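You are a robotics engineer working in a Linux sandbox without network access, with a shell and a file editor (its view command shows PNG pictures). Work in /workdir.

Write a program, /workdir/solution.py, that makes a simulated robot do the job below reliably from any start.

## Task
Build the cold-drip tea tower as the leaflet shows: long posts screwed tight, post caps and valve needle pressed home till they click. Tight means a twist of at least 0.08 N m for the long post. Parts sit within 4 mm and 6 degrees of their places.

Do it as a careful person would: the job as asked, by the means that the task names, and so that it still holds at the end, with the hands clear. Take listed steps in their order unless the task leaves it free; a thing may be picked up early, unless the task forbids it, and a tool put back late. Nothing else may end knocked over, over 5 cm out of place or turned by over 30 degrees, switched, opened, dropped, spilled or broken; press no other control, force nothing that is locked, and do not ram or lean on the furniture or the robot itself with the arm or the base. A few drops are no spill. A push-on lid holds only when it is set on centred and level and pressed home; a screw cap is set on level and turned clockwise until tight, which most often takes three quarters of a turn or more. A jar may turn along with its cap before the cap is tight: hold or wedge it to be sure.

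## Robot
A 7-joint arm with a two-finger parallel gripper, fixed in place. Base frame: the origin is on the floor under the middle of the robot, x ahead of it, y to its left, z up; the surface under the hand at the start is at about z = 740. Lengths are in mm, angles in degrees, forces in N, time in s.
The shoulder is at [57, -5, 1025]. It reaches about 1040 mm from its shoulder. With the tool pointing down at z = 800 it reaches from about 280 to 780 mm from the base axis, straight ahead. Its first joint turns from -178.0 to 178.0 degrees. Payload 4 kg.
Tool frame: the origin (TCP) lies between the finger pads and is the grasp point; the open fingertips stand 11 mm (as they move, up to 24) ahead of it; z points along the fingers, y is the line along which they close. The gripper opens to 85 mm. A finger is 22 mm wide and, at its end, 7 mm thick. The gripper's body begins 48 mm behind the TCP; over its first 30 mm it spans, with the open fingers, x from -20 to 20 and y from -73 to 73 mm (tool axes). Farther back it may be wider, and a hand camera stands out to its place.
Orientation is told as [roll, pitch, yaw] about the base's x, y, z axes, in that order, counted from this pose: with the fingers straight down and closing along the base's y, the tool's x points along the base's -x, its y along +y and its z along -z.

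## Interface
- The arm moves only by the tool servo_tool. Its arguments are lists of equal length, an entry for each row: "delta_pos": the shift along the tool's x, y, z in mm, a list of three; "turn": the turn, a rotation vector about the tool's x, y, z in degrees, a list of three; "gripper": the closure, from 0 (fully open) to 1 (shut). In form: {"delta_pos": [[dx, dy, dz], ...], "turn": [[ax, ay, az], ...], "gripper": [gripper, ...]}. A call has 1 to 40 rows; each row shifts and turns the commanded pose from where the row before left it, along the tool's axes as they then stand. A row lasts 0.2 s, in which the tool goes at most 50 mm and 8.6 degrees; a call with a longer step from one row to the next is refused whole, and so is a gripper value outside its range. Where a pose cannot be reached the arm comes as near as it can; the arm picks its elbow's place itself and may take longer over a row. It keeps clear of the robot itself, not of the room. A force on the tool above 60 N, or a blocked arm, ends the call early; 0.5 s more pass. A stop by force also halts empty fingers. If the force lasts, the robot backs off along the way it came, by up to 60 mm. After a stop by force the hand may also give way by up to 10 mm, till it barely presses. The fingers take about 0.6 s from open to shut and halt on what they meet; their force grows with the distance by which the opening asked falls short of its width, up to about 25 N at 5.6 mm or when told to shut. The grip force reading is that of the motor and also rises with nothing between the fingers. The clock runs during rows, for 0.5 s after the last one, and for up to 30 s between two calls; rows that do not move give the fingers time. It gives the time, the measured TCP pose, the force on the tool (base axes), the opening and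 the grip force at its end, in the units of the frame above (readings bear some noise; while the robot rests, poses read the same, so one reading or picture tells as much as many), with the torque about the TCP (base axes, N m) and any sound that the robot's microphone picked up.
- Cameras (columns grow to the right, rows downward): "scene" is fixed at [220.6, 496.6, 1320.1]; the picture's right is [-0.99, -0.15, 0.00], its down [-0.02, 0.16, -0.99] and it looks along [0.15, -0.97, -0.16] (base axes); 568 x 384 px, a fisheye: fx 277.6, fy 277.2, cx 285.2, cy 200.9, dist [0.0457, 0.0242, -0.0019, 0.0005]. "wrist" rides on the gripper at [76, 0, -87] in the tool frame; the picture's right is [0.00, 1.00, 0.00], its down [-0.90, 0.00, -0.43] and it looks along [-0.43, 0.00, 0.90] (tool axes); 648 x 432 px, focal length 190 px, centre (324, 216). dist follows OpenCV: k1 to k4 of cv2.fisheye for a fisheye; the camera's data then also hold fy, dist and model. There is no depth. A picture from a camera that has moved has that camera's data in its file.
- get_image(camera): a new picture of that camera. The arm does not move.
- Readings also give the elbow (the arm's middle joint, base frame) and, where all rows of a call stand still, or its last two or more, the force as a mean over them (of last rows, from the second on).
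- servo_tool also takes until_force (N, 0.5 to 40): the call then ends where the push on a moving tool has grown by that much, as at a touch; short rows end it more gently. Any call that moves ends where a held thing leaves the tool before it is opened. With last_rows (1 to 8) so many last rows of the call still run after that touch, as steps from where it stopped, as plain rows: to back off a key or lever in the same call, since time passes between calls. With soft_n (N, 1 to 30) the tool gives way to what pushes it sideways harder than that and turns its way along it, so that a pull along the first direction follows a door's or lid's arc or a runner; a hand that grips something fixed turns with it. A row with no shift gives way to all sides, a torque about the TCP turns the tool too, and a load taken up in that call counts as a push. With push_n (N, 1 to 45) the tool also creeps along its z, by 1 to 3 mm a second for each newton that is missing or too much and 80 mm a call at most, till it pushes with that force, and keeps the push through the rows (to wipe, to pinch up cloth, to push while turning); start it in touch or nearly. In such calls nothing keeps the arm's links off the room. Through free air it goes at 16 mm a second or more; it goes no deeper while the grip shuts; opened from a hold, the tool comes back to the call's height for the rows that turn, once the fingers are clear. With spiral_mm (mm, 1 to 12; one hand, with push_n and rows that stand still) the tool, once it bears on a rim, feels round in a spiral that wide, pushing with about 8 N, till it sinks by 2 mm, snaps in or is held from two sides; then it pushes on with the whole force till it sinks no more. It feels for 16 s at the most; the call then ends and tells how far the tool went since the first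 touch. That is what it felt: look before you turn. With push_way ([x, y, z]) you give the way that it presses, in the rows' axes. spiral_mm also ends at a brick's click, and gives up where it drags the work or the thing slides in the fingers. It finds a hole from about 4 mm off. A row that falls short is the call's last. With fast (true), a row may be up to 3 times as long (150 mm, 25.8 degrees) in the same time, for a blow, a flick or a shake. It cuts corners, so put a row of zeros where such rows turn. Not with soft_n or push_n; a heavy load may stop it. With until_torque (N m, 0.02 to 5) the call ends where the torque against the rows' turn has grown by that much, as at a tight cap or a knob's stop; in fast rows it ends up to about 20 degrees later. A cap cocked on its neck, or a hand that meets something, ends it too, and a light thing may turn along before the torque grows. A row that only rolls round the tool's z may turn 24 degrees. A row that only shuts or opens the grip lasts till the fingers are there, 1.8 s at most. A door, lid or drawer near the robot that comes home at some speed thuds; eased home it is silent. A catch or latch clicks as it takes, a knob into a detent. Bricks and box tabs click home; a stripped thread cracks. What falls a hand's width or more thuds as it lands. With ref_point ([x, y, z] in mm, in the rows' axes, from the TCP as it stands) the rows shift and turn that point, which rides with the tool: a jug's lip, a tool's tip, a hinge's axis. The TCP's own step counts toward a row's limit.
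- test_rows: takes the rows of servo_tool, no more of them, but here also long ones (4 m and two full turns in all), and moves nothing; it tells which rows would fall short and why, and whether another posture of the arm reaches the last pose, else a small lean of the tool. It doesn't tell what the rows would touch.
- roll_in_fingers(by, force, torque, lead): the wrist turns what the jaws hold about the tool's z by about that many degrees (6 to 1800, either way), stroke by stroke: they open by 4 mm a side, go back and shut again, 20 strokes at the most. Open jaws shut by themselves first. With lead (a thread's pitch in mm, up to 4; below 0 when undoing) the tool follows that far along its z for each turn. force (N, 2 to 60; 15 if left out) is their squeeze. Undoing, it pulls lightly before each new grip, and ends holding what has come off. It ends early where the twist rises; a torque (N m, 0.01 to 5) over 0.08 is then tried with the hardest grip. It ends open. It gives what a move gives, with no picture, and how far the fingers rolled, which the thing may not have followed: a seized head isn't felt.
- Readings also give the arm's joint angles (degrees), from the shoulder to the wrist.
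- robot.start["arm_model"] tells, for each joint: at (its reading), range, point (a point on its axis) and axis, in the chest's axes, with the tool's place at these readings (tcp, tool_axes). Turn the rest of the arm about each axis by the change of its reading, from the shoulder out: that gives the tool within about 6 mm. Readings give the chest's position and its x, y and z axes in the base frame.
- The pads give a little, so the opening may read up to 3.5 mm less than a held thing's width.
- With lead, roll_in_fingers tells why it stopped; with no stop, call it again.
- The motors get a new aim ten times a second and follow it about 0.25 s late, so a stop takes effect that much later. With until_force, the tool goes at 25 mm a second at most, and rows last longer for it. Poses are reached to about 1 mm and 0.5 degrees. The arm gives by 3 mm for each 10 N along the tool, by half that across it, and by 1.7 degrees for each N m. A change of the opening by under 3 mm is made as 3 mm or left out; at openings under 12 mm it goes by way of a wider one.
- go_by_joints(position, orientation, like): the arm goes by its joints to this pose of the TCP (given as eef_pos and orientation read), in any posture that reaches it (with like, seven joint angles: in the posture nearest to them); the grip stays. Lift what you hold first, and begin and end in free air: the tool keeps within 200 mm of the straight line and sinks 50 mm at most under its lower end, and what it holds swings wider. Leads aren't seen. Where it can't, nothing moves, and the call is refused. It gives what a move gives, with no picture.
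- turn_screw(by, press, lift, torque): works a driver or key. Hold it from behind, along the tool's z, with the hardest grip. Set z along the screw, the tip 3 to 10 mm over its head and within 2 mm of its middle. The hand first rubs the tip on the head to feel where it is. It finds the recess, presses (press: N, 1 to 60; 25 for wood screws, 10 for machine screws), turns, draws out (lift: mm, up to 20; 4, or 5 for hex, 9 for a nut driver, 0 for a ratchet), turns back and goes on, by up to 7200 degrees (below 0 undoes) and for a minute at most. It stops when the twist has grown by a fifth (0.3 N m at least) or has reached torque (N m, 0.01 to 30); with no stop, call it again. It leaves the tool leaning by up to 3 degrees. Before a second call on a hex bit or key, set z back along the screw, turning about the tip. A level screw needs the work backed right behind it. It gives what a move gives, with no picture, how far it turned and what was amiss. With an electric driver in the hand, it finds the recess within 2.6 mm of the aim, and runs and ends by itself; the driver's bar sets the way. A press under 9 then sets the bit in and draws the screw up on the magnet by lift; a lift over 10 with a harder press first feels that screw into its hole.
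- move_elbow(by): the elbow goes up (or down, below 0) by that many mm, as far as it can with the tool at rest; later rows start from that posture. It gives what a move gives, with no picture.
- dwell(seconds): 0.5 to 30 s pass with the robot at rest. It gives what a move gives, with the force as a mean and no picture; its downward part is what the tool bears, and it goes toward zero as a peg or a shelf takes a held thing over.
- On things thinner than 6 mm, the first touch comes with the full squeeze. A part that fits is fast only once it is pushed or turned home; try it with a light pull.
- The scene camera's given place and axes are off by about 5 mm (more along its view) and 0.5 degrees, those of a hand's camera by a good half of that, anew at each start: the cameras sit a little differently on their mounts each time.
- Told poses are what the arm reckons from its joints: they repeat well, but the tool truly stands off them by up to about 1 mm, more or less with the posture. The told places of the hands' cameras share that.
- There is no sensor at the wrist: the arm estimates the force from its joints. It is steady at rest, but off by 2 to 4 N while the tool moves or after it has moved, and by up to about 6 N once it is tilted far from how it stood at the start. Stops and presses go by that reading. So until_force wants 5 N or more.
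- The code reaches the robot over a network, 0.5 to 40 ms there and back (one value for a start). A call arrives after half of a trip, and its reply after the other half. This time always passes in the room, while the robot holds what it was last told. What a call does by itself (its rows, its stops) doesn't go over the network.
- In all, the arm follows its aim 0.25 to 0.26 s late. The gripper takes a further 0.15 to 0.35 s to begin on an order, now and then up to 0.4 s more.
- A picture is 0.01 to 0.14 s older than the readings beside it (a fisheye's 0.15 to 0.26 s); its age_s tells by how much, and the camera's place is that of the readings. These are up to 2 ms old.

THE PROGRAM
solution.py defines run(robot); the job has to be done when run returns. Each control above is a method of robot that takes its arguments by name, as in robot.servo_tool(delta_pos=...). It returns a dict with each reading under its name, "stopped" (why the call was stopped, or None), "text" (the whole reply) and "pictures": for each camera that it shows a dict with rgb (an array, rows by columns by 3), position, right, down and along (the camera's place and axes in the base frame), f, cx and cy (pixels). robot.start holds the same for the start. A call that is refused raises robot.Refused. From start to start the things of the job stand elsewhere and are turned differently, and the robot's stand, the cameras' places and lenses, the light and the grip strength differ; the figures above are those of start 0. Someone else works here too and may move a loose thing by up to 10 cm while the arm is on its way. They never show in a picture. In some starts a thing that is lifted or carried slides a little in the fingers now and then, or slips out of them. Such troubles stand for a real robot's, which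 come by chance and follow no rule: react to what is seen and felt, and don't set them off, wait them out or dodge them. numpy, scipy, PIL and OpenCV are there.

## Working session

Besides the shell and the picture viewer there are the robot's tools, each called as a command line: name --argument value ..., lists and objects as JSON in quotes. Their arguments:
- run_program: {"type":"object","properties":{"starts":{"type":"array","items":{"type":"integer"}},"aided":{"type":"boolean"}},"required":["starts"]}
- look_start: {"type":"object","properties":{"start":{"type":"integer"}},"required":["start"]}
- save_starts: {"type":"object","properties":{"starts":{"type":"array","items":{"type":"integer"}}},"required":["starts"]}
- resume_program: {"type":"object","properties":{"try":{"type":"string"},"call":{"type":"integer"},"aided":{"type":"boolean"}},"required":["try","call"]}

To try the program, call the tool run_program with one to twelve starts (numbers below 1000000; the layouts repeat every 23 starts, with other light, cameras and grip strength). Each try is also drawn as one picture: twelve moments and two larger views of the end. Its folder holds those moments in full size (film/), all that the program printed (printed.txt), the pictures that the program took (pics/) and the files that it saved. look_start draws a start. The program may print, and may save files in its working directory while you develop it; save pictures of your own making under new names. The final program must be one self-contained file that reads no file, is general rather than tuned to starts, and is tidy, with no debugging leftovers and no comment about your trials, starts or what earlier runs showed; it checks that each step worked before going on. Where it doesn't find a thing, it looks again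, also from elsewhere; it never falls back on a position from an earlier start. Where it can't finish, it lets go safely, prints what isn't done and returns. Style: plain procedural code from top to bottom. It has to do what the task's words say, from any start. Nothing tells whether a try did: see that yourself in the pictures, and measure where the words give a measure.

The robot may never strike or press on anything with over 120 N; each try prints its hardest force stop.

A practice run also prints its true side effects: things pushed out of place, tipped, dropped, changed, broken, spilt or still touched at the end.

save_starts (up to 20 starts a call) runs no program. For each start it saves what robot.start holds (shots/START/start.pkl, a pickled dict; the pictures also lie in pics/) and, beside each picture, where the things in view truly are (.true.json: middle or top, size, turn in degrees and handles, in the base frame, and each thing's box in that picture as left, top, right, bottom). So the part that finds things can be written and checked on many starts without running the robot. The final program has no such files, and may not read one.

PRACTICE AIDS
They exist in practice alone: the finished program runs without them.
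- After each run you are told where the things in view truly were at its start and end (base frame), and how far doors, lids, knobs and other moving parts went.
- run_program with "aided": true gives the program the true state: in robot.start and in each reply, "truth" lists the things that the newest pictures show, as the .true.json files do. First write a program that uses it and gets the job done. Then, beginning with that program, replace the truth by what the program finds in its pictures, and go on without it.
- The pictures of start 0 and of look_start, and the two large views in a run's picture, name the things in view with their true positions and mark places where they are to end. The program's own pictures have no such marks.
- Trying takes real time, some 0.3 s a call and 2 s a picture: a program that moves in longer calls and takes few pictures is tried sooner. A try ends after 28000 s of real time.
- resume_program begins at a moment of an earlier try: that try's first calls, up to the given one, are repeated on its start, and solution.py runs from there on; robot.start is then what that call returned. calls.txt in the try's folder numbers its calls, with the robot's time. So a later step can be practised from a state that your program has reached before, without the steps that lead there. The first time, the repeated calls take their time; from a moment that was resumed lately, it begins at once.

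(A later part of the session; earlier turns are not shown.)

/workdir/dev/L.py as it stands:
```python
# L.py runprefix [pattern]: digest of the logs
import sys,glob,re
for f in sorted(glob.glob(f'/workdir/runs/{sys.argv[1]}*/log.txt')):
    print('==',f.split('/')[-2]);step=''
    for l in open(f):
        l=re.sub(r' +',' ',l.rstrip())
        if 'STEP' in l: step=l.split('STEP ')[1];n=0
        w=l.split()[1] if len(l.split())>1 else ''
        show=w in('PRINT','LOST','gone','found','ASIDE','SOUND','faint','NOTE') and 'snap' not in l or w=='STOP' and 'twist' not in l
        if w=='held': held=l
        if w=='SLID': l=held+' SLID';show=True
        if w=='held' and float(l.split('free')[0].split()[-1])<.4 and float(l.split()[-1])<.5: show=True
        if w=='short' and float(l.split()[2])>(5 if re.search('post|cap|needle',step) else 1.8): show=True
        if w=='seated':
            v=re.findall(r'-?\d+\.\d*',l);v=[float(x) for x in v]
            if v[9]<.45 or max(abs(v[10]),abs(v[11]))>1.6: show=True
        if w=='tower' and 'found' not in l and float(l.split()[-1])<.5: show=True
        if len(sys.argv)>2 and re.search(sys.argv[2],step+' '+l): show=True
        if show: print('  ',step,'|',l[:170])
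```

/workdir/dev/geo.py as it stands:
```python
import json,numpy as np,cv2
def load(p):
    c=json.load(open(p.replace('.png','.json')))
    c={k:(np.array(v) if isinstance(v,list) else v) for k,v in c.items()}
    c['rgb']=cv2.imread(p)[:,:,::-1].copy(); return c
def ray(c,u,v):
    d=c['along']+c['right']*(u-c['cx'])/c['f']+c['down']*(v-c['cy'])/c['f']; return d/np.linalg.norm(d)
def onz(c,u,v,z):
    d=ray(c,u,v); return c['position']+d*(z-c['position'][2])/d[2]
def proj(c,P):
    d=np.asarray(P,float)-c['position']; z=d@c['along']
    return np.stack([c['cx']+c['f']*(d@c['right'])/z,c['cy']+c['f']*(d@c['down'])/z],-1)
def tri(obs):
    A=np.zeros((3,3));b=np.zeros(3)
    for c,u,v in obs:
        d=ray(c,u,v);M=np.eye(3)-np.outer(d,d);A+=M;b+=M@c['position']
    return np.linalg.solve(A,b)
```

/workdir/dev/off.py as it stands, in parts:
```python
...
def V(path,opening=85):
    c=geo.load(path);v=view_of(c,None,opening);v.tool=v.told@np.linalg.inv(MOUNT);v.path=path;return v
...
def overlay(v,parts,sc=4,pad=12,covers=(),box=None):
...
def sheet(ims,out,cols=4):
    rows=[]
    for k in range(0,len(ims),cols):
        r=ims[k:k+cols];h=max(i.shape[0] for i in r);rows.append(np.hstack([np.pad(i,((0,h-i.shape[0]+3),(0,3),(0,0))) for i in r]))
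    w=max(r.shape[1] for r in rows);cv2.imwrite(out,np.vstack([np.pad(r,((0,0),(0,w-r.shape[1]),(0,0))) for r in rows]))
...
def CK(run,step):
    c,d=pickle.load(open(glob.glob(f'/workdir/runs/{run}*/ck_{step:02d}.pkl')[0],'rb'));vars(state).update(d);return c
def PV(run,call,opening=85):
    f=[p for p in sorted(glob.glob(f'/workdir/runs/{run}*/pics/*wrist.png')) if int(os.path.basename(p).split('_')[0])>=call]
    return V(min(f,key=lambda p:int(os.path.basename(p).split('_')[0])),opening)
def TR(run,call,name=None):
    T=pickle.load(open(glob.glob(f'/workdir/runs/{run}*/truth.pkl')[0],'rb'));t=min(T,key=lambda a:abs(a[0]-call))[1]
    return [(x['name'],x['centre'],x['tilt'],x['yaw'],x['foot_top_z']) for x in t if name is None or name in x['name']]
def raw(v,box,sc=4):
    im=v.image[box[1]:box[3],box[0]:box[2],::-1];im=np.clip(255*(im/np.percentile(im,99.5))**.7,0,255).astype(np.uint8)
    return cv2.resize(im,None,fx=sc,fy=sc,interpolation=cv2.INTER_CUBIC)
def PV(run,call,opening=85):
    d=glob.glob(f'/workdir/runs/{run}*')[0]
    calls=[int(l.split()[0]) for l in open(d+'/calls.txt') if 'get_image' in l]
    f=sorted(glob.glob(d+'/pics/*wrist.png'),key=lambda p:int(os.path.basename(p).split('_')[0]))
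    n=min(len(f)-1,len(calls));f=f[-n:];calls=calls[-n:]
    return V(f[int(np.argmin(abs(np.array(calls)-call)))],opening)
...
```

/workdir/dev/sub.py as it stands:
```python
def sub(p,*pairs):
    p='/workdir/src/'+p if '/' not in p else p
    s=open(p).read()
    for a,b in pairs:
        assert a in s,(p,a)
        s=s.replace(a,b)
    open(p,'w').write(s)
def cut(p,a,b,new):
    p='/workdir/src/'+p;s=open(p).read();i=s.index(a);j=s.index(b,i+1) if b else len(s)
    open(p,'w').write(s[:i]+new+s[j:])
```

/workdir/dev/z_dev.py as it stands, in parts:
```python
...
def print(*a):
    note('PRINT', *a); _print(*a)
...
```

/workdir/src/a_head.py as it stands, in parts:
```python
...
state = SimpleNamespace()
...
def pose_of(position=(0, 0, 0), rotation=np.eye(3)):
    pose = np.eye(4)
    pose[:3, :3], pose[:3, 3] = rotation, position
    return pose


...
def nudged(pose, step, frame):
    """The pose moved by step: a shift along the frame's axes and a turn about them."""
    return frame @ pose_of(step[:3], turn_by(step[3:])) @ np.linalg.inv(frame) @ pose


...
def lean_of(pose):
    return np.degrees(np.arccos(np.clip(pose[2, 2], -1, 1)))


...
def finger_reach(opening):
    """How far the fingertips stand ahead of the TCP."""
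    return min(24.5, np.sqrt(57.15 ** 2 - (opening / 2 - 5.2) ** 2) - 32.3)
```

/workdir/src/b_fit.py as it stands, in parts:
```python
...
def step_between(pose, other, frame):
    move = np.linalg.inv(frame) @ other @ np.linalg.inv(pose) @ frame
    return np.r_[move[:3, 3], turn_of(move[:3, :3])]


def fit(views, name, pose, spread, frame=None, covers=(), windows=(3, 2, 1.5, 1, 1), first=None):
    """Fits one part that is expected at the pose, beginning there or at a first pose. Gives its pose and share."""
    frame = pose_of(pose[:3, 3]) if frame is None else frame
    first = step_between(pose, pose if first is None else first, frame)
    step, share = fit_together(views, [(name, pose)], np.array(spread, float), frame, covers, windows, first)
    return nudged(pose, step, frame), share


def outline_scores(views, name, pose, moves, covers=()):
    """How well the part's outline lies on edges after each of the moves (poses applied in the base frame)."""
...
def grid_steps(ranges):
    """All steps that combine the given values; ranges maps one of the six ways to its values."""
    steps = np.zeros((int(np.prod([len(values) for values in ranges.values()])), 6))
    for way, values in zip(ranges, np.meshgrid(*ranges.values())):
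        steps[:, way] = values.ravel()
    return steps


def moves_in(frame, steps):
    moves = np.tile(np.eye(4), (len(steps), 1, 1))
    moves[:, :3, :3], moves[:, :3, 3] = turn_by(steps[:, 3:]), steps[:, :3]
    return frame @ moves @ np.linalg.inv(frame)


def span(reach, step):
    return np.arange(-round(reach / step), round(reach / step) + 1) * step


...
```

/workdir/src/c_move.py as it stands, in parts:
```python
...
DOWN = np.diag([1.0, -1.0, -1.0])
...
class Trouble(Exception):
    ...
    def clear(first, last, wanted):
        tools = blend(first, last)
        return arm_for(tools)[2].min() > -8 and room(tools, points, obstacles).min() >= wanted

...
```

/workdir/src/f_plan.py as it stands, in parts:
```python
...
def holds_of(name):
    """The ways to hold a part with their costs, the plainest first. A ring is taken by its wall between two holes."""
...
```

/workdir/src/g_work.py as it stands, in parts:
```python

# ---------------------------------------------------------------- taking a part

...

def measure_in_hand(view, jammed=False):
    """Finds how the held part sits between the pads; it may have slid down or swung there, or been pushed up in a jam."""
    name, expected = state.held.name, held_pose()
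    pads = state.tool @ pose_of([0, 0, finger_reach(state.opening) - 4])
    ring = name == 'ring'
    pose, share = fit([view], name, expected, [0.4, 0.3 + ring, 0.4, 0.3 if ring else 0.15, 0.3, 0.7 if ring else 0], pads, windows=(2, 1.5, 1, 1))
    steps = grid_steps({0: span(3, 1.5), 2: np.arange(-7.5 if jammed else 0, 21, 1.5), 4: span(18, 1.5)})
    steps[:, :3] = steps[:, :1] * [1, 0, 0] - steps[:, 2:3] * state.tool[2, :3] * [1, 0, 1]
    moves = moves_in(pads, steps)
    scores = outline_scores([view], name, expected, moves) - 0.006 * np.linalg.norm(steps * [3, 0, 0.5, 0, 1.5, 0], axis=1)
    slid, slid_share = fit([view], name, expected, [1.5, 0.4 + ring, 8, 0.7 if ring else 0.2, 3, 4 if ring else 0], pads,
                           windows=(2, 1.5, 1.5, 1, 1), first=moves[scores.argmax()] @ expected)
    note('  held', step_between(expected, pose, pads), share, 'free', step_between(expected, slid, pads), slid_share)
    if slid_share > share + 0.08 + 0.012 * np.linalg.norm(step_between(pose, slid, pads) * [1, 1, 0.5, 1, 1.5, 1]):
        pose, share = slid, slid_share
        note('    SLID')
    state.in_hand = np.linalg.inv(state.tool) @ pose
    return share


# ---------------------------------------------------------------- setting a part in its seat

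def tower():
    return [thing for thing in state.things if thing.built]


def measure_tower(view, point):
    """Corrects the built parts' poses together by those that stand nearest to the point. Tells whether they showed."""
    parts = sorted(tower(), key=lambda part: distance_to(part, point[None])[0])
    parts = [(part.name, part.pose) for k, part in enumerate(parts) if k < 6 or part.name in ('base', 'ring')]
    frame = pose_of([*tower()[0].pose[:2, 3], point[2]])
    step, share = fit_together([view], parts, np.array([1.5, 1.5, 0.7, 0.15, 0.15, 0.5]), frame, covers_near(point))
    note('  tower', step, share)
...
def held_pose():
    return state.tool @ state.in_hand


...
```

run_program --starts '[47,50,51,52,53,54,55,56,57,58,59,60]' --aided true

```text
start 47: the simulator could not run this start; take another

start 50: the simulator could not run this start; take another

start 51: the simulator could not run this start; take another

start 52: the program did not end by itself; ended at 37 s after 31 calls; force stops 0; side effects: none; picture: runs/026_start52/film.png
truly, at the start (base frame, mm): tower base middle [464.0, -70.0, 757.0], turned -90.0 degrees; short post middle [505.0, 315.0, 791.0], turned 94.0 degrees; short post middle [555.0, 319.0, 791.0], turned 94.0 degrees; short post middle [605.0, 322.0, 791.0], turned 94.0 degrees; shelf ring middle [350.0, 147.0, 747.0], turned 106.0 degrees; shelf ring middle [526.0, 189.0, 747.0], turned 177.0 degrees; glass carafe middle [612.0, -251.0, 779.0], turned 0.0 degrees; carafe funnel middle [303.0, -108.0, 748.0], turned -12.0 degrees; short leaf glass middle [736.0, -321.0, 776.0], turned 70.0 degrees; tall water glass middle [409.0, -590.0, 787.0], turned -141.0 degrees; stemmed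 leaf filter middle [331.0, -198.0, 777.0], turned -5.0 degrees; drip spreader middle [532.0, -570.0, 748.0], turned 46.0 degrees; ice grid middle [295.0, -327.0, 773.0], turned 141.0 degrees; wooden lid middle [322.0, -428.0, 748.0], turned -112.0 degrees; long post middle [502.0, 363.0, 827.0], turned 94.0 degrees; post cap middle [592.0, -141.0, 750.0], turned -4.0 degrees
truly, at the end (base frame, mm): tower base middle [464.0, -70.0, 757.0], turned -90.0 degrees; short post middle [505.0, 315.0, 791.0], turned 94.0 degrees; short post middle [555.0, 319.0, 791.0], turned 94.0 degrees; short post middle [605.0, 322.0, 791.0], turned 94.0 degrees; shelf ring middle [350.0, 147.0, 747.0], turned 106.0 degrees; shelf ring middle [526.0, 189.0, 747.0], turned 177.0 degrees; glass carafe middle [612.0, -251.0, 779.0], turned 0.0 degrees; carafe funnel middle [303.0, -108.0, 748.0], turned -12.0 degrees; short leaf glass middle [736.0, -321.0, 776.0], turned 70.0 degrees; tall water glass middle [409.0, -590.0, 787.0], turned -141.0 degrees; stemmed leaf filter middle [331.0, -198.0, 777.0], turned -5.0 degrees; drip spreader middle [532.0, -570.0, 748.0], turned 46.0 degrees; ice grid middle [295.0, -327.0, 773.0], turned 141.0 degrees; wooden lid middle [322.0, -428.0, 748.0], turned -112.0 degrees; long post middle [502.0, 363.0, 827.0], turned 94.0 degrees; post cap middle [592.0, -141.0, 750.0], turned -4.0 degrees

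start 53: the program crashed; ended at 22 s after 16 calls; force stops 0; side effects: none; picture: runs/026_start53/film.png
truly, at the start (base frame, mm): tower base middle [451.0, -78.0, 757.0], turned -91.0 degrees; short post middle [525.0, 294.0, 791.0], turned 97.0 degrees; short post middle [574.0, 300.0, 791.0], turned 97.0 degrees; short post middle [624.0, 305.0, 791.0], turned 97.0 degrees; shelf ring middle [349.0, 142.0, 747.0], turned 110.0 degrees; shelf ring middle [541.0, 142.0, 747.0], turned 160.0 degrees; glass carafe middle [659.0, -156.0, 779.0], turned 95.0 degrees; carafe funnel middle [441.0, -521.0, 748.0], turned 5.0 degrees; short leaf glass middle [676.0, -270.0, 776.0], turned -131.0 degrees; tall water glass middle [287.0, -198.0, 787.0], turned 67.0 degrees; stemmed leaf filter middle [385.0, -226.0, 777.0], turned -125.0 degrees; drip spreader middle [511.0, -248.0, 748.0], turned -57.0 degrees; ice grid middle [452.0, -438.0, 773.0], turned 167.0 degrees; wooden lid middle [303.0, -441.0, 748.0], turned 4.0 degrees; long post middle [519.0, 342.0, 827.0], turned 97.0 degrees; post cap middle [383.0, -297.0, 750.0], turned -41.0 degrees
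truly, at the end (base frame, mm): tower base middle [451.0, -78.0, 757.0], turned -91.0 degrees; short post middle [525.0, 294.0, 791.0], turned 97.0 degrees; short post middle [574.0, 300.0, 791.0], turned 97.0 degrees; short post middle [624.0, 305.0, 791.0], turned 97.0 degrees; shelf ring middle [349.0, 142.0, 747.0], turned 110.0 degrees; shelf ring middle [541.0, 142.0, 747.0], turned 160.0 degrees; glass carafe middle [659.0, -156.0, 779.0], turned 95.0 degrees; carafe funnel middle [441.0, -521.0, 748.0], turned 5.0 degrees; short leaf glass middle [676.0, -270.0, 776.0], turned -131.0 degrees; tall water glass middle [287.0, -198.0, 787.0], turned 67.0 degrees; stemmed leaf filter middle [385.0, -226.0, 777.0], turned -125.0 degrees; drip spreader middle [511.0, -248.0, 748.0], turned -57.0 degrees; ice grid middle [452.0, -438.0, 773.0], turned 167.0 degrees; wooden lid middle [303.0, -441.0, 748.0], turned 4.0 degrees; long post middle [519.0, 342.0, 827.0], turned 97.0 degrees; post cap middle [383.0, -297.0, 750.0], turned -41.0 degrees
END done 0 cpu 1 time 21.9
Traceback (most recent call last):
  File "solution.py", line 1618, in run
    try: _run(Counting(robot))
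         ~~~~^^^^^^^^^^^^^^^^^
  File "solution.py", line 1553, in run
    survey()
    ~~~~~~^^
  File "solution.py", line 1020, in survey
    views += sweep()
             ~~~~~^^
  File "solution.py", line 967, in sweep
    return [look_down(x, y, tilt) for x, tilt, ys in rows for y in ys]
            ~~~~~~~~~^^^^^^^^^^^^
  File "solution.py", line 960, in look_down
    return look_over([x, y, z], -bearing([x, y]), tilt)
  File "solution.py", line 954, in look_over
    travel(tool)
    ~~~~~~^^^^^^
  File "solution.py", line 631, in travel
    go_through(tools)
    ~~~~~~~~~~^^^^^^^
  File "solution.py", line 608, in go_through
    raise Trouble('the arm fell short of its goal')
<run_path>.Trouble: the arm fell short of its goal

start 54: the simulator could not run this start; take another

start 55: the program ran to its end; ended at 1239 s after 547 calls; force stops 0; side effects: none; picture: runs/026_start55/film.png
truly, at the start (base frame, mm): tower base middle [464.0, 80.0, 757.0], turned -90.0 degrees; short post middle [487.0, 459.0, 791.0], turned 108.0 degrees; short post middle [535.0, 474.0, 791.0], turned 108.0 degrees; short post middle [583.0, 490.0, 791.0], turned 108.0 degrees; shelf ring middle [349.0, 292.0, 747.0], turned 110.0 degrees; shelf ring middle [577.0, 308.0, 747.0], turned 168.0 degrees; glass carafe middle [647.0, 7.0, 779.0], turned 173.0 degrees; carafe funnel middle [628.0, 120.0, 748.0], turned -133.0 degrees; short leaf glass middle [524.0, -352.0, 766.0], turned -178.0 degrees; tall water glass middle [748.0, -151.0, 787.0], turned 62.0 degrees; stemmed leaf filter middle [319.0, 80.0, 777.0], turned -161.0 degrees; drip spreader middle [433.0, -82.0, 748.0], turned 142.0 degrees; ice grid middle [654.0, -84.0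, 773.0], turned -65.0 degrees; wooden lid middle [448.0, -453.0, 748.0], turned -145.0 degrees; long post middle [473.0, 505.0, 827.0], turned 108.0 degrees; post cap middle [262.0, -130.0, 750.0], turned -26.0 degrees
truly, at the end (base frame, mm): tower base middle [464.0, 80.0, 757.0], turned -90.0 degrees; short post middle [431.0, 138.0, 959.0], turned 107.0 degrees; shelf ring middle [465.0, 81.0, 906.0], turned 151.0 degrees; shelf ring middle [465.0, 81.0, 987.0], turned 151.0 degrees; glass carafe middle [465.0, 80.0, 803.0], turned 114.0 degrees; tall water glass middle [465.0, 80.0, 1003.0], turned 88.0 degrees; ice grid middle [466.0, 80.0, 1031.0], turned -44.0 degrees; wooden lid middle [465.0, 80.0, 1052.0], turned 172.0 degrees; long post middle [432.0, 23.0, 845.0], turned 64.0 degrees; post cap middle [531.0, 81.0, 1005.0], turned 28.0 degrees; long post middle [431.0, 137.0, 845.0], turned 114.0 degrees; post cap middle [432.0, 23.0, 1005.0], turned 20.0 degrees; long post middle [530.0, 81.0, 845.0], turned 74.0 degrees; post cap middle [431.0, 138.0, 1005.0], turned 75.0 degrees; copper valve needle middle [465.0, 80.0, 1019.0], turned 69.0 degrees
solution.py:1113: RuntimeWarning: invalid value encountered in arccos
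  merit = np.where((turns <= 150 - 0.5 * np.degrees(np.arccos(-tools[:, 2, 2]))) & (tools[:, 2, 2] < -0.4) & (abs(tools[:, 2, 1]) < 0.3), 20.0, -np.inf)
trouble: the cap was moved
END done 20 cpu 87 time 1239.2

start 56: the simulator could not run this start; take another

start 57: the program ran to its end; ended at 1276 s after 587 calls; force stops 0; side effects: none; picture: runs/026_start57/film.png
truly, at the start (base frame, mm): tower base middle [433.0, 70.0, 757.0], turned -84.0 degrees; short post middle [456.0, 471.0, 791.0], turned 77.0 degrees; short post middle [505.0, 460.0, 791.0], turned 77.0 degrees; short post middle [553.0, 448.0, 791.0], turned 77.0 degrees; shelf ring middle [349.0, 292.0, 747.0], turned 110.0 degrees; shelf ring middle [572.0, 292.0, 747.0], turned -165.0 degrees; glass carafe middle [508.0, -99.0, 779.0], turned -102.0 degrees; carafe funnel middle [407.0, -165.0, 748.0], turned -39.0 degrees; short leaf glass middle [663.0, 49.0, 776.0], turned -9.0 degrees; tall water glass middle [311.0, -167.0, 787.0], turned 94.0 degrees; stemmed leaf filter middle [687.0, -200.0, 777.0], turned -6.0 degrees; drip spreader middle [545.0, -434.0, 748.0], turned -146.0 degrees; ice grid middle [353.0, -373.0, 773.0], turned -44.0 degrees; wooden lid middle [272.0, -28.0, 748.0], turned -131.0 degrees; long post middle [467.0, 518.0, 827.0], turned 77.0 degrees; long post middle [516.0, 506.0, 827.0], turned 77.0 degrees
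truly, at the end (base frame, mm): tower base middle [434.0, 70.0, 757.0], turned -85.0 degrees; short post middle [395.0, 124.0, 959.0], turned 117.0 degrees; short post middle [500.0, 76.0, 959.0], turned 48.0 degrees; shelf ring middle [434.0, 70.0, 906.0], turned 155.0 degrees; shelf ring middle [434.0, 70.0, 987.0], turned 155.0 degrees; glass carafe middle [434.0, 70.0, 803.0], turned -141.0 degrees; carafe funnel middle [434.0, 70.0, 843.0], turned -14.0 degrees; short leaf glass middle [434.0, 71.0, 894.0], turned -3.0 degrees; tall water glass middle [434.0, 70.0, 1003.0], turned 141.0 degrees; drip spreader middle [435.0, 71.0, 932.0], turned -111.0 degrees; ice grid middle [434.0, 70.0, 1031.0], turned 17.0 degrees; wooden lid middle [435.0, 71.0, 1052.0], turned -101.0 degrees; long post middle [395.0, 124.0, 845.0], turned 102.0 degrees; post cap middle [500.0, 76.0, 1005.0], turned -4.0 degrees; post cap middle [395.0, 124.0, 1005.0], turned 110.0 degrees; long post middle [499.0, 76.0, 845.0], turned 44.0 degrees
solution.py:1113: RuntimeWarning: invalid value encountered in arccos
  merit = np.where((turns <= 150 - 0.5 * np.degrees(np.arccos(-tools[:, 2, 2]))) & (tools[:, 2, 2] < -0.4) & (abs(tools[:, 2, 1]) < 0.3), 20.0, -np.inf)
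trouble: something was moved
END done 20 cpu 92 time 1276.1

start 58: the simulator could not run this start; take another

start 59: the simulator could not run this start; take another

start 60: the program ran to its end; ended at 1490 s after 789 calls; force stops 0; side effects: none; picture: runs/026_start60/film.png
truly, at the start (base frame, mm): tower base middle [514.0, 30.0, 757.0], turned -90.0 degrees; short post middle [482.0, 399.0, 791.0], turned 89.0 degrees; short post middle [532.0, 398.0, 791.0], turned 89.0 degrees; short post middle [582.0, 397.0, 791.0], turned 89.0 degrees; shelf ring middle [357.0, 259.0, 747.0], turned 7.0 degrees; shelf ring middle [600.0, 248.0, 747.0], turned -115.0 degrees; glass carafe middle [686.0, -13.0, 779.0], turned -100.0 degrees; carafe funnel middle [509.0, -175.0, 748.0], turned 69.0 degrees; short leaf glass middle [715.0, -125.0, 776.0], turned -124.0 degrees; tall water glass middle [726.0, -290.0, 787.0], turned 151.0 degrees; stemmed leaf filter middle [506.0, -373.0, 777.0], turned -168.0 degrees; drip spreader middle [419.0, -178.0, 748.0], turned 175.0 degrees; ice grid middle [364.0, -446.0, 773.0], turned 125.0 degrees; wooden lid middle [341.0, -51.0, 748.0], turned -50.0 degrees; long post middle [483.0, 447.0, 827.0], turned 89.0 degrees; post cap middle [370.0, 97.0, 750.0], turned 96.0 degrees
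truly, at the end (base frame, mm): tower base middle [507.0, 24.0, 757.0], turned -89.0 degrees; short post middle [473.0, 81.0, 959.0], turned 75.0 degrees; shelf ring middle [507.0, 24.0, 906.0], turned 31.0 degrees; shelf ring middle [506.0, 24.0, 987.0], turned -89.0 degrees; glass carafe middle [507.0, 24.0, 803.0], turned -40.0 degrees; short leaf glass middle [509.0, 24.0, 894.0], turned -113.0 degrees; tall water glass middle [506.0, 23.0, 1003.0], turned -178.0 degrees; ice grid middle [507.0, 22.0, 1031.0], turned 180.0 degrees; wooden lid middle [506.0, 23.0, 1052.0], turned 87.0 degrees; long post middle [475.0, -34.0, 845.0], turned 43.0 degrees; post cap middle [473.0, 81.0, 1005.0], turned -4.0 degrees; long post middle [473.0, 80.0, 845.0], turned 88.0 degrees; post cap middle [573.0, 26.0, 1005.0], turned 24.0 degrees; long post middle [573.0, 25.0, 845.0], turned 49.0 degrees; post cap middle [475.0, -34.0, 1005.0], turned -51.0 degrees; copper valve needle middle [507.0, 23.0, 1019.0], turned 45.0 degrees
solution.py:1113: RuntimeWarning: invalid value encountered in arccos
  merit = np.where((turns <= 150 - 0.5 * np.degrees(np.arccos(-tools[:, 2, 2]))) & (tools[:, 2, 2] < -0.4) & (abs(tools[:, 2, 1]) < 0.3), 20.0, -np.inf)
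trouble: the long post does not go into its seat
trouble: the long post does not go into its seat
trouble: the long post does not go into its seat
trouble: the long post does not go into its seat
trouble: the lid slipped out of the fingers
END done 20 cpu 96 time 1489.4
```

```bash
cd /workdir; free -m; df -h . | tail -1; ls runs | grep 026; python dev/L.py 026 'elbow'; tail -4 runs/026_start53/calls.txt; tail -3 runs/026_start52/calls.txt; cat runs/026_start52/printed.txt | tail
```

```text
               total        used        free      shared  buff/cache   available
Mem:            3984         355        3584          13         266        3628
Swap:              0           0           0
/dev/vda        252G  2.4G   79G   3% /
026_start47
026_start50
026_start51
026_start52
026_start53
026_start54
026_start55
026_start56
026_start57
026_start58
026_start59
026_start60
== 026_start50
    | [6] elbow 21.27 [-41.23 -30.46 5.42] [-36.4, 33.2, 24.2, 79.1, -13.8, 70.7, 61.6]
== 026_start51
    | [30] elbow 23.73 [ 20.84 -42.01 4.56] [40.7, 36.9, 21.7, 76.4, -4.8, 48.5, -22.7]
== 026_start52
    | [6] elbow 22.01 [-45.11 -26.84 7.34] [-45.1, 44.7, 26.0, 58.3, -18.2, 80.7, 67.4]
== 026_start53
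    | [4] elbow 22.8 [21.95 47.84 4.5 ] [129.5, -25.0, 151.8, 99.3, 3.1, 38.5, 24.4]
    | [13] elbow 48.23 [-126.65 106.32 48.28] [175.3, -36.2, 111.4, 98.0, 35.9, 70.9, -72.6]
    | [16] elbow 125.41 [-197.32 126.3 116.24] [175.4, -51.0, 93.2, 94.8, 52.6, 84.6, -87.2]
    | [16] PRINT END done 0 cpu 1 time 21.9
== 026_start55
    | [38] elbow 22.88 [-12.83 54.34 4.68] [-3.1, 29.0, -19.8, 107.9, 13.5, 45.4, 122.0]
   0 long post | [39] ASIDE leaf glass [ 523.08 -318.64 763.61 -0.37 -56.95] [ 303.37 -438.28 763.61 -27.65 49.79]
   15 cap | [431] found again [('cap', array([ 293.86, -189.86, 740. , 0. , 0. ]), np.float64(0.84))]
   15 cap | [431] PRINT trouble: the cap was moved
   19 lid | [547] PRINT END done 20 cpu 87 time 1239.2
== 026_start57
    | [6] elbow 28.5 [-35.98 -31.64 3.66] [-31.3, 28.1, 24.0, 87.9, -12.5, 66.4, 57.8]
    | [59] elbow 32.56 [-43.64 -39.54 6.38] [-28.7, 32.5, 25.4, 94.4, -5.2, 52.6, -67.8]
    | [108] elbow 24.38 [ 7.45 -50.68 4.31] [28.7, 25.0, 25.1, 115.5, -15.2, 42.3, -119.0]
    | [115] elbow 29.03 [-11.15 51.7 4.09] [-5.2, 25.8, -20.1, 114.1, 12.8, 42.3, 122.5]
   13 cap | [418] held [-0.03 0.06 0.03 0. -0.07 -0. ] 0.61 free [-0.39 0.09 0.23 -0. -3.49 -0. ] 0.8 SLID
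   17 needle | [509] faint needle 0.0
   17 needle | [509] gone ['needle'] 0.49
   17 needle | [515] elbow 28.07 [-39.23 32.36 6.77] [39.6, 45.4, -17.5, 68.6, 3.2, 64.1, 70.4]
   17 needle | [516] found again [('needle', array([407.59, 483.02, 746. , -0. , -0. ]), np.float64(0.76))]
   17 needle | [516] PRINT trouble: something was moved
   17 needle | [542] seated [-0.15 0.07 0.17 0.58 -0.82 0. ] 0.77 tight [-0.15 -0.02] 0.64 off seat [ 2.02 -0.09]
   19 lid | [587] PRINT END done 20 cpu 92 time 1276.1
== 026_start59
    | [6] elbow 21.14 [-42.27 -41.53 6.22] [-20.7, 24.5, 31.4, 94.8, -14.1, 64.3, 56.1]
== 026_start60
   0 long post | [55] short 15.57 [-0.09 0.21] [-0.8, 0.1, 1.1] [-0.07, -0.11, 0.16]
   0 long post | [62] short 15.41 [0.04 0.4 ] [-0.1, -0.3, 1.0] [0.19, -0.01, 0.27]
   0 long post | [68] short 15.5 [-1.56 0.7 ] [-3.4, -0.3, 2.9] [0.11, -0.13, 0.16]
   0 long post | [75] short 15.3 [-0.32 1.14] [-0.2, -1.7, 0.1] [0.43, -0.13, 0.15]
   0 long post | [82] short 15.34 [-0.42 -0.04] [-1.4, -0.5, 1.2] [-0.05, -0.13, 0.1]
   0 long post | [89] short 15.58 [-0.61 2.04] [-2.1, 2.6, -1.1] [0.09, -0.25, 0.09]
   0 long post | [95] short 15.18 [-1.94 1.18] [-3.7, -1.1, 0.8] [0.37, -0.12, 0.04]
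   0 long post | [100] short 23.55 [-0.8 0.01] [-0.5, -0.5, 1.5] [0.1, 0.21, 0.15]
   0 long post | [102] PRINT trouble: the long post does not go into its seat
   0 long post | [108] short 15.16 [-0.33 1.53] [0.3, 1.3, 0.5] [0.0, 0.0, 0.14]
   0 long post | [115] short 15.42 [-0.39 0.34] [-1.3, -1.1, 1.0] [0.17, -0.16, 0.13]
   0 long post | [122] short 15.63 [-1.04 0.52] [-0.5, 0.6, 1.2] [0.08, 0.09, 0.17]
   0 long post | [129] short 15.1 [0.09 1.25] [-0.7, 1.9, 0.5] [0.25, -0.15, 0.27]
   0 long post | [136] short 15.45 [-0.1 0.02] [-0.2, -1.7, 0.8] [0.18, 0.03, 0.04]
   0 long post | [142] short 15.56 [-0.45 1.98] [-1.8, 2.4, -0.4] [0.14, -0.14, 0.08]
   0 long post | [148] short 14.98 [-2.12 0.94] [-3.3, 0.1, 1.0] [0.16, -0.05, 0.13]
   0 long post | [154] short 23.15 [-0.39 0.04] [-1.4, 0.5, 0.8] [0.02, -0.04, 0.07]
   0 long post | [156] PRINT trouble: the long post does not go into its seat
   0 long post | [160] short 23.15 [-0.09 0.41] [-0.8, -0.6, -0.1] [0.17, -0.16, -0.02]
   0 long post | [164] short 23.47 [-0.24 0.39] [-1.0, 0.1, 0.6] [-0.09, -0.18, 0.18]
   0 long post | [169] short 23.33 [-0.59 0.19] [-1.3, -1.2, 0.4] [0.19, -0.24, 0.04]
   0 long post | [174] short 23.48 [0.28 0.65] [-1.3, -0.5, 0.4] [0.01, -0.13, -0.01]
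   0 long post | [179] short 22.82 [-0.76 0.41] [-0.4, -0.8, -1.3] [0.18, -0.02, 0.17]
   0 long post | [186] short 12.4 [-0.31 -0.08] [-0.7, -1.3, 0.7] [0.21, -0.08, 0.22]
   0 long post | [191] short 22.36 [-0.4 0.88] [-0.7, -0.6, 0.2] [-0.01, -0.15, 0.04]
   0 long post | [194] held [ 0.07 -0.09 0.09 0.05 -0.07 -0. ] 0.34 free [-0.22 0.1 6.13 -0.24 -4.53 -0. ] 0.39
   0 long post | [198] short 11.98 [-0.1 -0. ] [-0.8, -1.4, -0.7] [0.32, -0.11, 0.26]
   0 long post | [200] PRINT trouble: the long post does not go into its seat
   0 long post | [206] short 11.97 [-0.14 0.2 ] [-1.2, -0.1, 0.1] [0.03, -0.19, 0.06]
   0 long post | [209] held [-0.06 0.07 0.08 -0.01 -0.28 -0. ] 0.37 free [ 0.25 0.15 6.48 -0.2 -3.89 -0. ] 0.35
   0 long post | [213] short 12.09 [0.06 0.45] [-1.3, -1.3, 1.5] [0.24, -0.19, 0.1]
   0 long post | [221] short 11.81 [0.44 1.13] [-0.8, -1.6, 0.3] [0.11, -0.05, 0.25]
   0 long post | [224] held [-0.11 0.02 -0.03 0.01 -0.14 -0. ] 0.34 free [-1.49 0.16 13.18 -0.34 -5.6 -0. ] 0.63 SLID
   1 long post | [264] short 12.76 [-0.77 0.35] [-0.4, -0.6, 0.6] [0.1, 0.09, 0.24]
   1 long post | [271] short 12.78 [-1.07 -0.11] [-0.9, -0.2, 0.4] [0.06, -0.1, 0.09]
   1 long post | [278] short 12.68 [-2.09 -0.2 ] [-2.7, -0.2, 0.6] [0.09, 0.14, 0.12]
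   1 long post | [286] short 13.02 [-0.03 0.15] [0.3, -0.9, -0.1] [0.23, 0.0, 0.12]
   1 long post | [293] short 13.09 [-1.48 -0.93] [-4.0, -1.0, 0.5] [0.0, -0.02, 0.02]
   1 long post | [296] held [-0.17 -0.01 0.02 -0.01 -0.3 0. ] 0.41 free [-0.31 -0.03 2.23 -0.13 -1.66 -0. ] 0.54 SLID
   1 long post | [296] tower [-2.74 -2.87 0.98 -0.14 0.18 -1.18] 0.3
   1 long post | [308] short 11.0 [-0.92 0.25] [-1.0, -1.0, 0.0] [0.21, -0.09, 0.07]
   1 long post | [314] short 18.68 [-0.08 -0.18] [-1.4, -1.7, -0.1] [0.25, -0.03, -0.01]
   1 long post | [320] short 19.08 [-0.6 0.58] [-0.3, -0.1, 1.2] [0.12, -0.02, 0.1]
   1 long post | [322] PRINT trouble: the long post does not go into its seat
   1 long post | [324] held [ 0.05 -0.03 0.03 0.04 0.07 0. ] 0.49 free [-0.47 -0.08 7.7 0.1 -0.96 0. ] 0.64 SLID
   12 ring | [586] short 16.89 [0.32 0.53] [0.5, -0.7, -2.1] [0.03, 0.11, 0.08]
   12 ring | [589] held [-0.18 0.12 0.07 0.32 -0.18 0.54] 0.37 free [-0.2 0.02 -0.32 0.32 -7.6 0.06] 0.91 SLID
   14 cap | [638] held [-0.24 -0. -0.16 0. -0.01 -0. ] 0.28 free [-0.19 -0.06 -0.42 -0. -1.2 -0. ] 0.34
   15 cap | [655] faint cap 0.41
   19 lid | [755] SOUND heard: thud
   19 lid | [755] STOP stopped in row 6: the held thing left the tool; the commanded pose is now the measured one
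   19 lid | [755] PRINT trouble: the lid slipped out of the fingers
   19 lid | [755] LOST lid [341.67 -50.6 850.7 0.14 0.04]
   19 lid | [789] PRINT END done 20 cpu 96 time 1489.4
13 19.8 s move_elbow
14 19.8 s get_image
15 21.0 s servo_tool
16 21.9 s move_elbow
29 34.8 s get_image
30 36.7 s servo_tool
31 36.8 s get_image
```

```bash
cd /workdir && sed -n '/STEP 0/,/\[62\]/p' runs/026_start60/log.txt | cut -c1-180; cat > dev/q.py <<'E'
exec(open('/workdir/dev/off.py').read())
CK('026_start60',0)
ims=[]
for c in (44,50,105,224,259,324):
    v=PV('026_start60',c,16);print(v.path);ims.append(raw(v,(264,110,384,400),3.4))
sheet(ims,'v/a.png',6)
E
python dev/q.py; python - <<'E'
exec(open('/workdir/dev/off.py').read())
for c in (44,50,105,224,259,324): print(c,TR('026_start60',c,'long post'))
E
```

```text
[38] STEP 0 long post
[38]   way [533.63 445.37 746.    -0.     0.  ] merit 19.18 open 34 tilt 0.0 terms [ 43.24 650.14 870.   -23.24  -0.    -0.  ]
[41]   hover [-0.55  0.93 -0.  ] 0.65
[44]   close [-0.42  0.15  0.  ] 0.72 off [-0.78 -0.56  0.34 -0.3  -0.04  0.26]
[46]   width 15.7
[46]   in hand [ 0.24 -0.    0.4  -0.    0.    0.  ]
[50]   held [-0.07  0.01 -0.09 -0.12  0.07  0.  ] 0.49 free [ 0.01  0.01  9.45 -0.12  0.4  -0.  ] 0.5
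[50]   tower [ 0.04 -0.02  0.21  0.11 -0.01  0.2 ] 0.82
[54]     at 14 [-0.09  0.21  1.57 -0.12  0.01  0.02]
[55]     short 15.57 [-0.09  0.21] [-0.8, 0.1, 1.1] [-0.07, -0.11, 0.16]
[58]   held [-0.1   0.   -0.07  0.09 -0.01 -0.  ] 0.59 free [-0.1   0.03  8.55  0.07 -1.02  0.  ] 0.51
[58]   tower [-0.04  0.24  0.14  0.09 -0.01  0.12] 0.84
[61]     at 14 [ 0.04  0.4   1.41 -0.01 -0.07 -0.09]
[62]     short 15.41 [0.04 0.4 ] [-0.1, -0.3, 1.0] [0.19, -0.01, 0.27]
/workdir/runs/026_start60/pics/053_wrist.png
/workdir/runs/026_start60/pics/061_wrist.png
/workdir/runs/026_start60/pics/124_wrist.png
/workdir/runs/026_start60/pics/257_wrist.png
/workdir/runs/026_start60/pics/298_wrist.png
/workdir/runs/026_start60/pics/365_wrist.png
44 [('long post', [483.0, 447.0, 827.0], 0, 89.0, [746.0, 908.0])]
50 [('long post', [483.0, 447.0, 827.0], 0, 89.0, [746.0, 908.0])]
105 [('long post', [483.0, 447.0, 827.0], 0, 89.0, [746.0, 908.0])]
224 [('long post', [483.0, 447.0, 827.0], 0, 89.0, [746.0, 908.0])]
259 [('long post', [480.0, -25.0, 863.0], 0, 43.0, [782.0, 945.0])]
324 [('long post', [475.0, -34.0, 864.0], 1, 43.0, [783.0, 945.0])]
```

View /workdir/v/a.png

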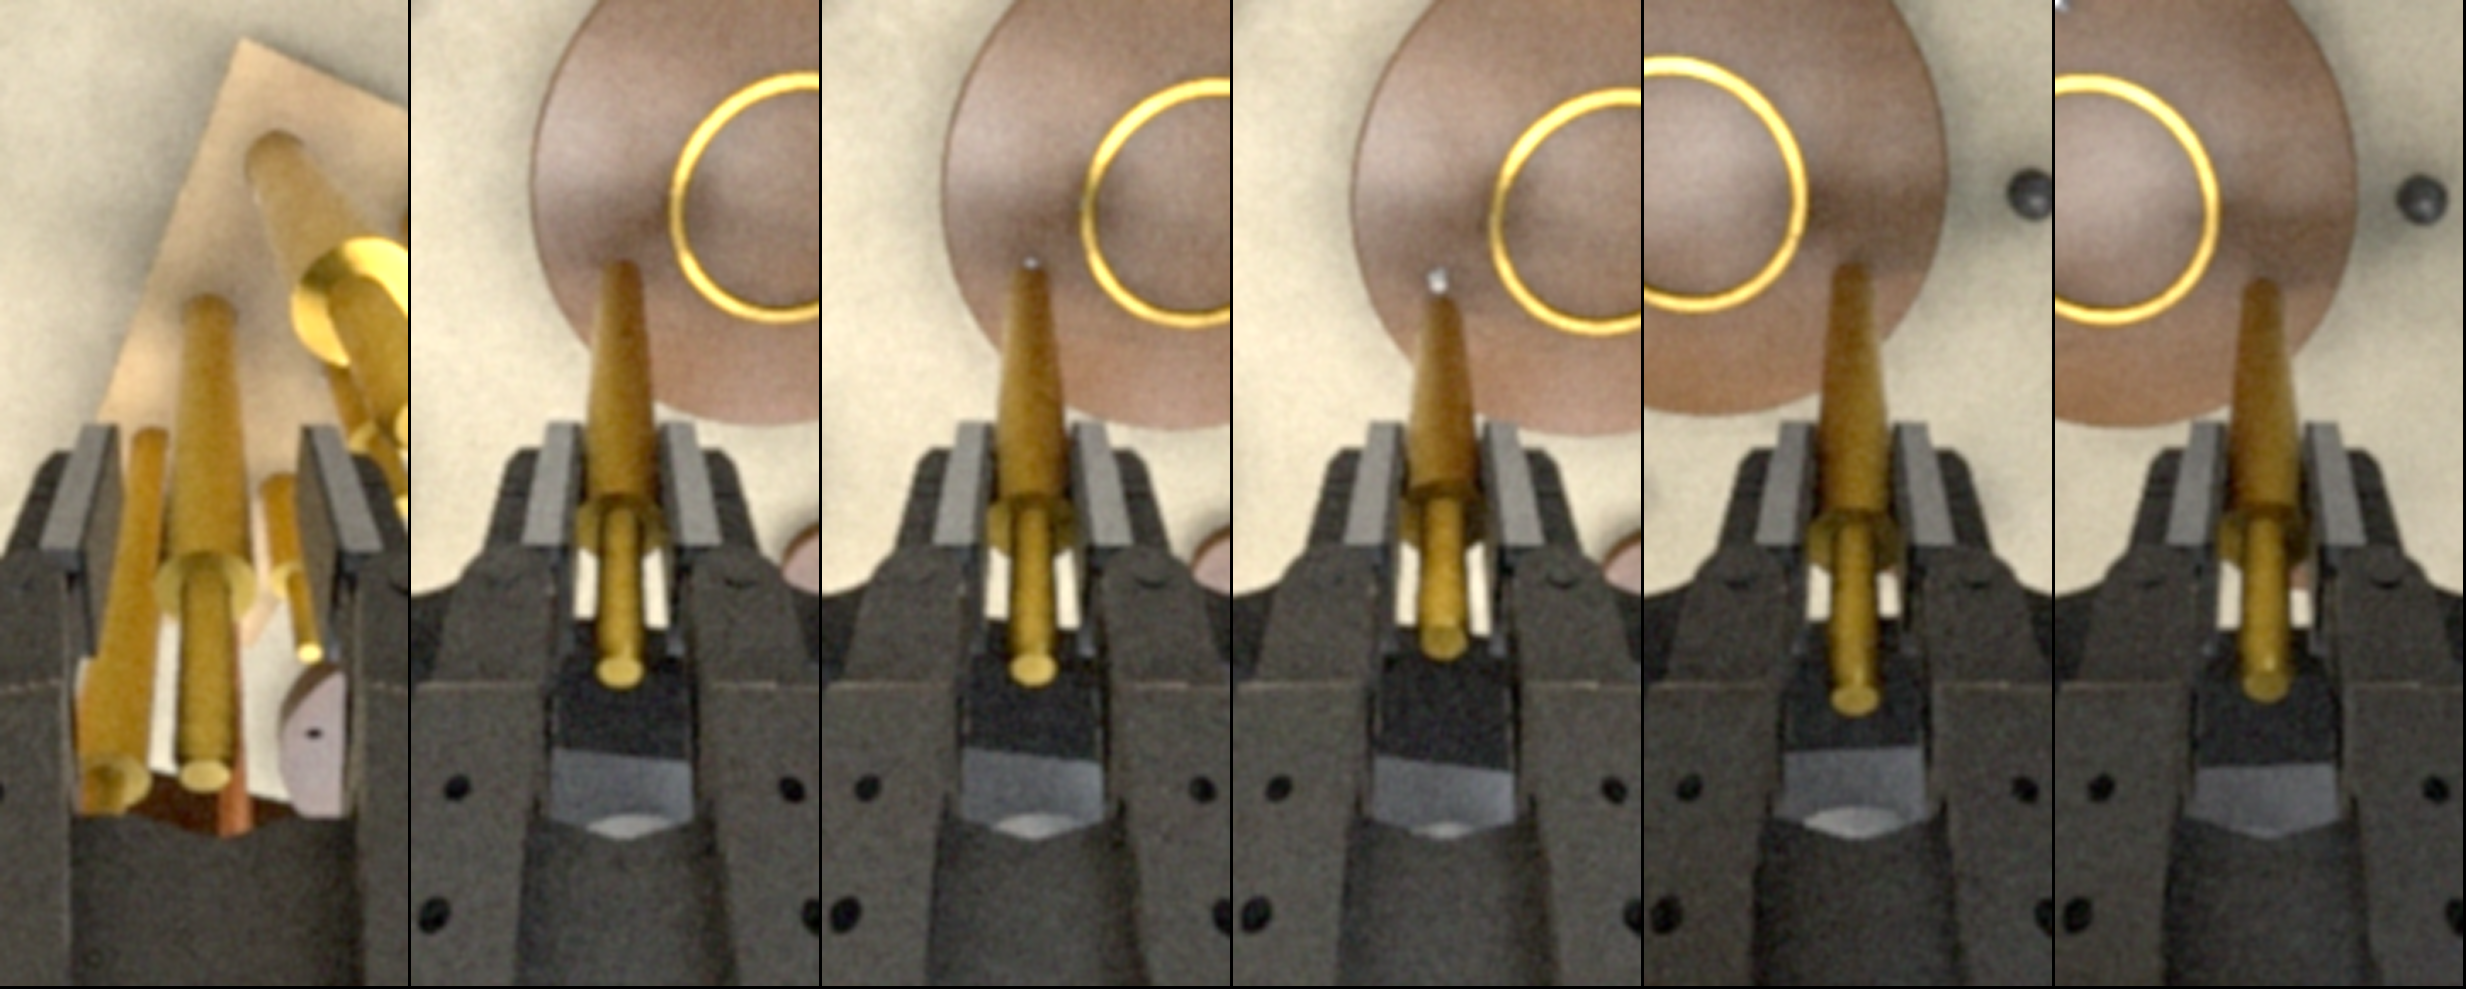

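```bash
cd /workdir && cat > dev/mkheld.py <<'E'
# collects first in-hand pictures from the logs -> v/held.pkl
exec(open('/workdir/dev/off.py').read())
note=lambda *a:0
out=[]
for run in sys.argv[1:]:
  for f in sorted(glob.glob(f'/workdir/runs/{run}*/log.txt')):
    run=f.split('/')[-2]
    if not glob.glob(f'/workdir/runs/{run}/ck_00.pkl'): continue
    CK(run,0);name=None;first=False
    for l in open(f):
        w=l.split();c=int(w[0][1:-1])
        if w[1]=='STEP': name=' '.join(w[3:]);cur=name
        if w[1]=='ASIDE': cur=' '.join(w[2:]).split(' [')[0];aside=True
        if w[1]=='way': tilt=float(w[w.index('tilt')+1]);nm=cur;cur=name
        if w[1]=='width': op=float(w[2])
        if w[1]=='in': step=np.array(l.split('[')[2].split(']')[0].split(),float);first=True
        if w[1]=='held' and first:
            first=False;v=PV(run,c,op)
            pads=pose_of([0,0,finger_reach(op)])
            hs=[nudged(h,step,pads) for _,h in holds_of(nm) if abs(lean_of(pose_of(rotation=DOWN)@h)-tilt)<1]
            h=min(hs,key=lambda h:lean_of(v.tool@h)) if nm!='ring' else max([h for h in hs if lean_of(v.tool@h)<8],key=lambda h:fit([v],nm,v.tool@h,[1,1,3,0,0,1])[1])
            out.append((run,c,nm,v.path,op,h,state.mount.copy()))
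pickle.dump(out,open('/workdir/v/held.pkl','wb'));print(len(out))
E
python dev/mkheld.py 024 026
cat > dev/held.py <<'E'
exec(open('/workdir/dev/off.py').read())
import time
D=pickle.load(open('/workdir/v/held.pkl','rb'));L=[];note=lambda *a:L.append(a);ims=[]
t0=time.time()
for run,c,nm,path,op,h,mount in sorted(D,key=lambda d:d[2]):
    state.mount=mount;v=V(path,op);state.tool=v.tool;state.opening=op;state.held=SimpleNamespace(name=nm);state.in_hand=h;L.clear()
    sh=measure_in_hand(v)
    if len(L)>1 or sh<.45 or nm in sys.argv[1:]:
        print(len(ims),run[:3],run[-2:],c,nm,'t%.0f'%lean_of(pose_of(rotation=DOWN)@h),*[round(float(x),2) if isinstance(x,(float,np.floating)) else x for a in L for x in a])
        ims.append(overlay(v,[(nm,held_pose())],sc=380))
print((time.time()-t0)/len(D))
sheet(ims,'v/a.png',8)
E
python - <<'E'
exec(open('/workdir/dev/sub.py').read())
cut('g_work.py',"def measure_in_hand(view","# ------",'''def measure_in_hand(view, jammed=False):
    """Finds how the held part sits between the pads; it may have slid down or swung there, or been pushed up in a jam."""
    name, expected = state.held.name, held_pose()
    pads = state.tool @ pose_of([0, 0, finger_reach(state.opening) - 4])
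    ring = name == 'ring'
    down = -state.tool[2, :3] * [1, 0, 1]

    def doubt(steps):
        slide = steps[..., :3] @ down / max(down @ down, 0.1)
        return 0.012 * np.linalg.norm(steps[..., :3] - slide[..., None] * down, axis=-1) + 0.001 * abs(slide) + 0.006 * abs(steps[..., 4])

    starts = []
    for slide in np.arange(-6 if jammed else 0, 31, 6):
        steps = grid_steps({0: span(2, 1), 2: span(3, 0.5) + slide, 4: span(15, 0.75)})
        steps[:, :3] = steps[:, :1] * [1, 0, 0] + steps[:, 2:3] * down
        middle = nudged(np.eye(4), np.r_[slide * down, 0, 0, 0], pads)
        moves = moves_in(pads, steps)
        scores = outline_scores([view], name, middle @ expected, moves @ np.linalg.inv(middle)) - doubt(steps)
        starts.append((scores.max(), moves[scores.argmax()] @ expected))
    fits = [fit([view], name, expected, [0.4, 0.3 + ring, 0.4, 0.3 if ring else 0.15, 0.3, 0.7 if ring else 0], pads, windows=(2, 1.5, 1, 1))]
    fits += [fit([view], name, expected, [0.8, 0.4 + ring, 10, 0.7 if ring else 0.2, 2, 4 if ring else 0], pads, windows=(1.5, 1, 1), first=start)
             for _, start in sorted(starts, key=lambda pair: -pair[0])[:2]]
    merits = [share - doubt(step_between(expected, pose, pads)) - 0.05 * (k > 0) for k, (pose, share) in enumerate(fits)]
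    pose, share = fits[int(np.argmax(merits))]
    k = 1 + int(np.argmax(merits[1:]))  # dev
    note('  held', step_between(expected, fits[0][0], pads), fits[0][1], 'free', step_between(expected, fits[k][0], pads), fits[k][1])
    if np.argmax(merits): note('    SLID')  # dev
    state.in_hand = np.linalg.inv(state.tool) @ pose
    return share


''')
E
python dev/held.py
```

```text
116
0 024 47 413 cap t0   held [ 0.39  0.06  0.31  0.   -0.04 -0.  ] 0.77 free [-0.07  0.05  1.22 -0.01 -0.94 -0.  ] 0.84     SLID
1 024 49 367 cap t0   held [-0.19  0.06 -0.13 -0.01  0.    0.  ] 0.42 free [ 0.01  0.09 -0.6  -0.    0.09  0.  ] 0.38
2 026 57 418 cap t0   held [-0.03  0.06  0.03  0.   -0.07 -0.  ] 0.61 free [-0.21  0.1   0.03 -0.   -2.6  -0.  ] 0.75     SLID
3 026 60 638 cap t0   held [-0.24 -0.01 -0.16  0.   -0.01 -0.  ] 0.28 free [-0.07 -0.05 -0.55 -0.   -0.73 -0.  ] 0.32
4 024 46 120 carafe t20   held [ 0.29  0.02 -0.1  -0.04 -0.27  0.  ] 0.35 free [ 0.43  0.04 -0.24 -0.05 -0.45  0.  ] 0.36
5 026 55 179 funnel t0   held [ 0.26 -0.25 -0.17  0.07 -0.36  0.  ] 0.72 free [-0.2  -0.19  0.4   0.13 -1.2   0.  ] 0.8     SLID
6 024 48 217 leaf glass t45   held [ 0.09  0.09 -0.1   0.01  0.02  0.  ] 0.17 free [ 1.37  0.2  -1.68 -0.08 -1.67 -0.  ] 0.15
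7 026 55 228 leaf glass t56   held [-0.15  0.02  0.09 -0.14  0.02  0.  ] 0.43 free [-1.41 -0.12  0.96 -0.26  2.16  0.  ] 0.46
8 024 48 71 long post t1   held [ 0.62  0.18  0.49 -0.07  0.04  0.  ] 0.71 free [ 0.05  0.18  2.26 -0.09  0.56  0.  ] 0.85     SLID
9 026 60 50 long post t0   held [-0.07  0.01 -0.08 -0.12  0.07  0.  ] 0.48 free [-0.18  0.03 13.   -0.17  0.02  0.  ] 0.68     SLID
10 026 60 260 long post t0   held [-0.1   0.05 -0.02 -0.   -0.09  0.  ] 0.53 free [-0.21  0.04  9.36 -0.01 -0.13 -0.  ] 0.64     SLID
11 024 49 485 needle t10   held [ 0.03 -0.05 -0.02  0.01  0.15  0.  ] 0.69 free [-0.   -0.14  0.95 -0.03  0.07 -0.  ] 0.79     SLID
12 026 55 490 needle t0   held [ 0.24 -0.1   0.15 -0.04  0.12 -0.  ] 0.64 free [ 0.   -0.12  0.6  -0.06  0.39  0.  ] 0.71     SLID
13 026 57 527 needle t0   held [-0.09  0.09  0.01  0.   -0.19  0.  ] 0.57 free [ 0.08  0.21 29.39 -0.11 -6.79 -0.  ] 0.74     SLID
14 024 47 339 ring t0   held [-0.08  0.18  0.35  0.   -0.14 -0.22] 0.32 free [ 0.02  0.11  4.78 -0.57 -0.14 -0.41] 0.82     SLID
15 024 47 254 spreader t0   held [-0.99  0.16 -0.4   0.    0.06 -0.  ] 0.3 free [ 0.78 -0.06  3.91  0.05 -0.74  0.  ] 0.88     SLID
16 024 47 51 water glass t105   held [-0.15  0.25  0.48  0.07 -0.33  0.  ] 0.46 free [-0.05 -0.01  0.86 -0.13 -3.05 -0.  ] 0.53     SLID
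17 026 57 495 water glass t0   held [ 0.66 -0.12 -0.06 -0.3   0.17 -0.  ] 0.43 free [ 0.81 -0.12 -0.2  -0.37  0.25 -0.  ] 0.45
0.25216373081864984
```

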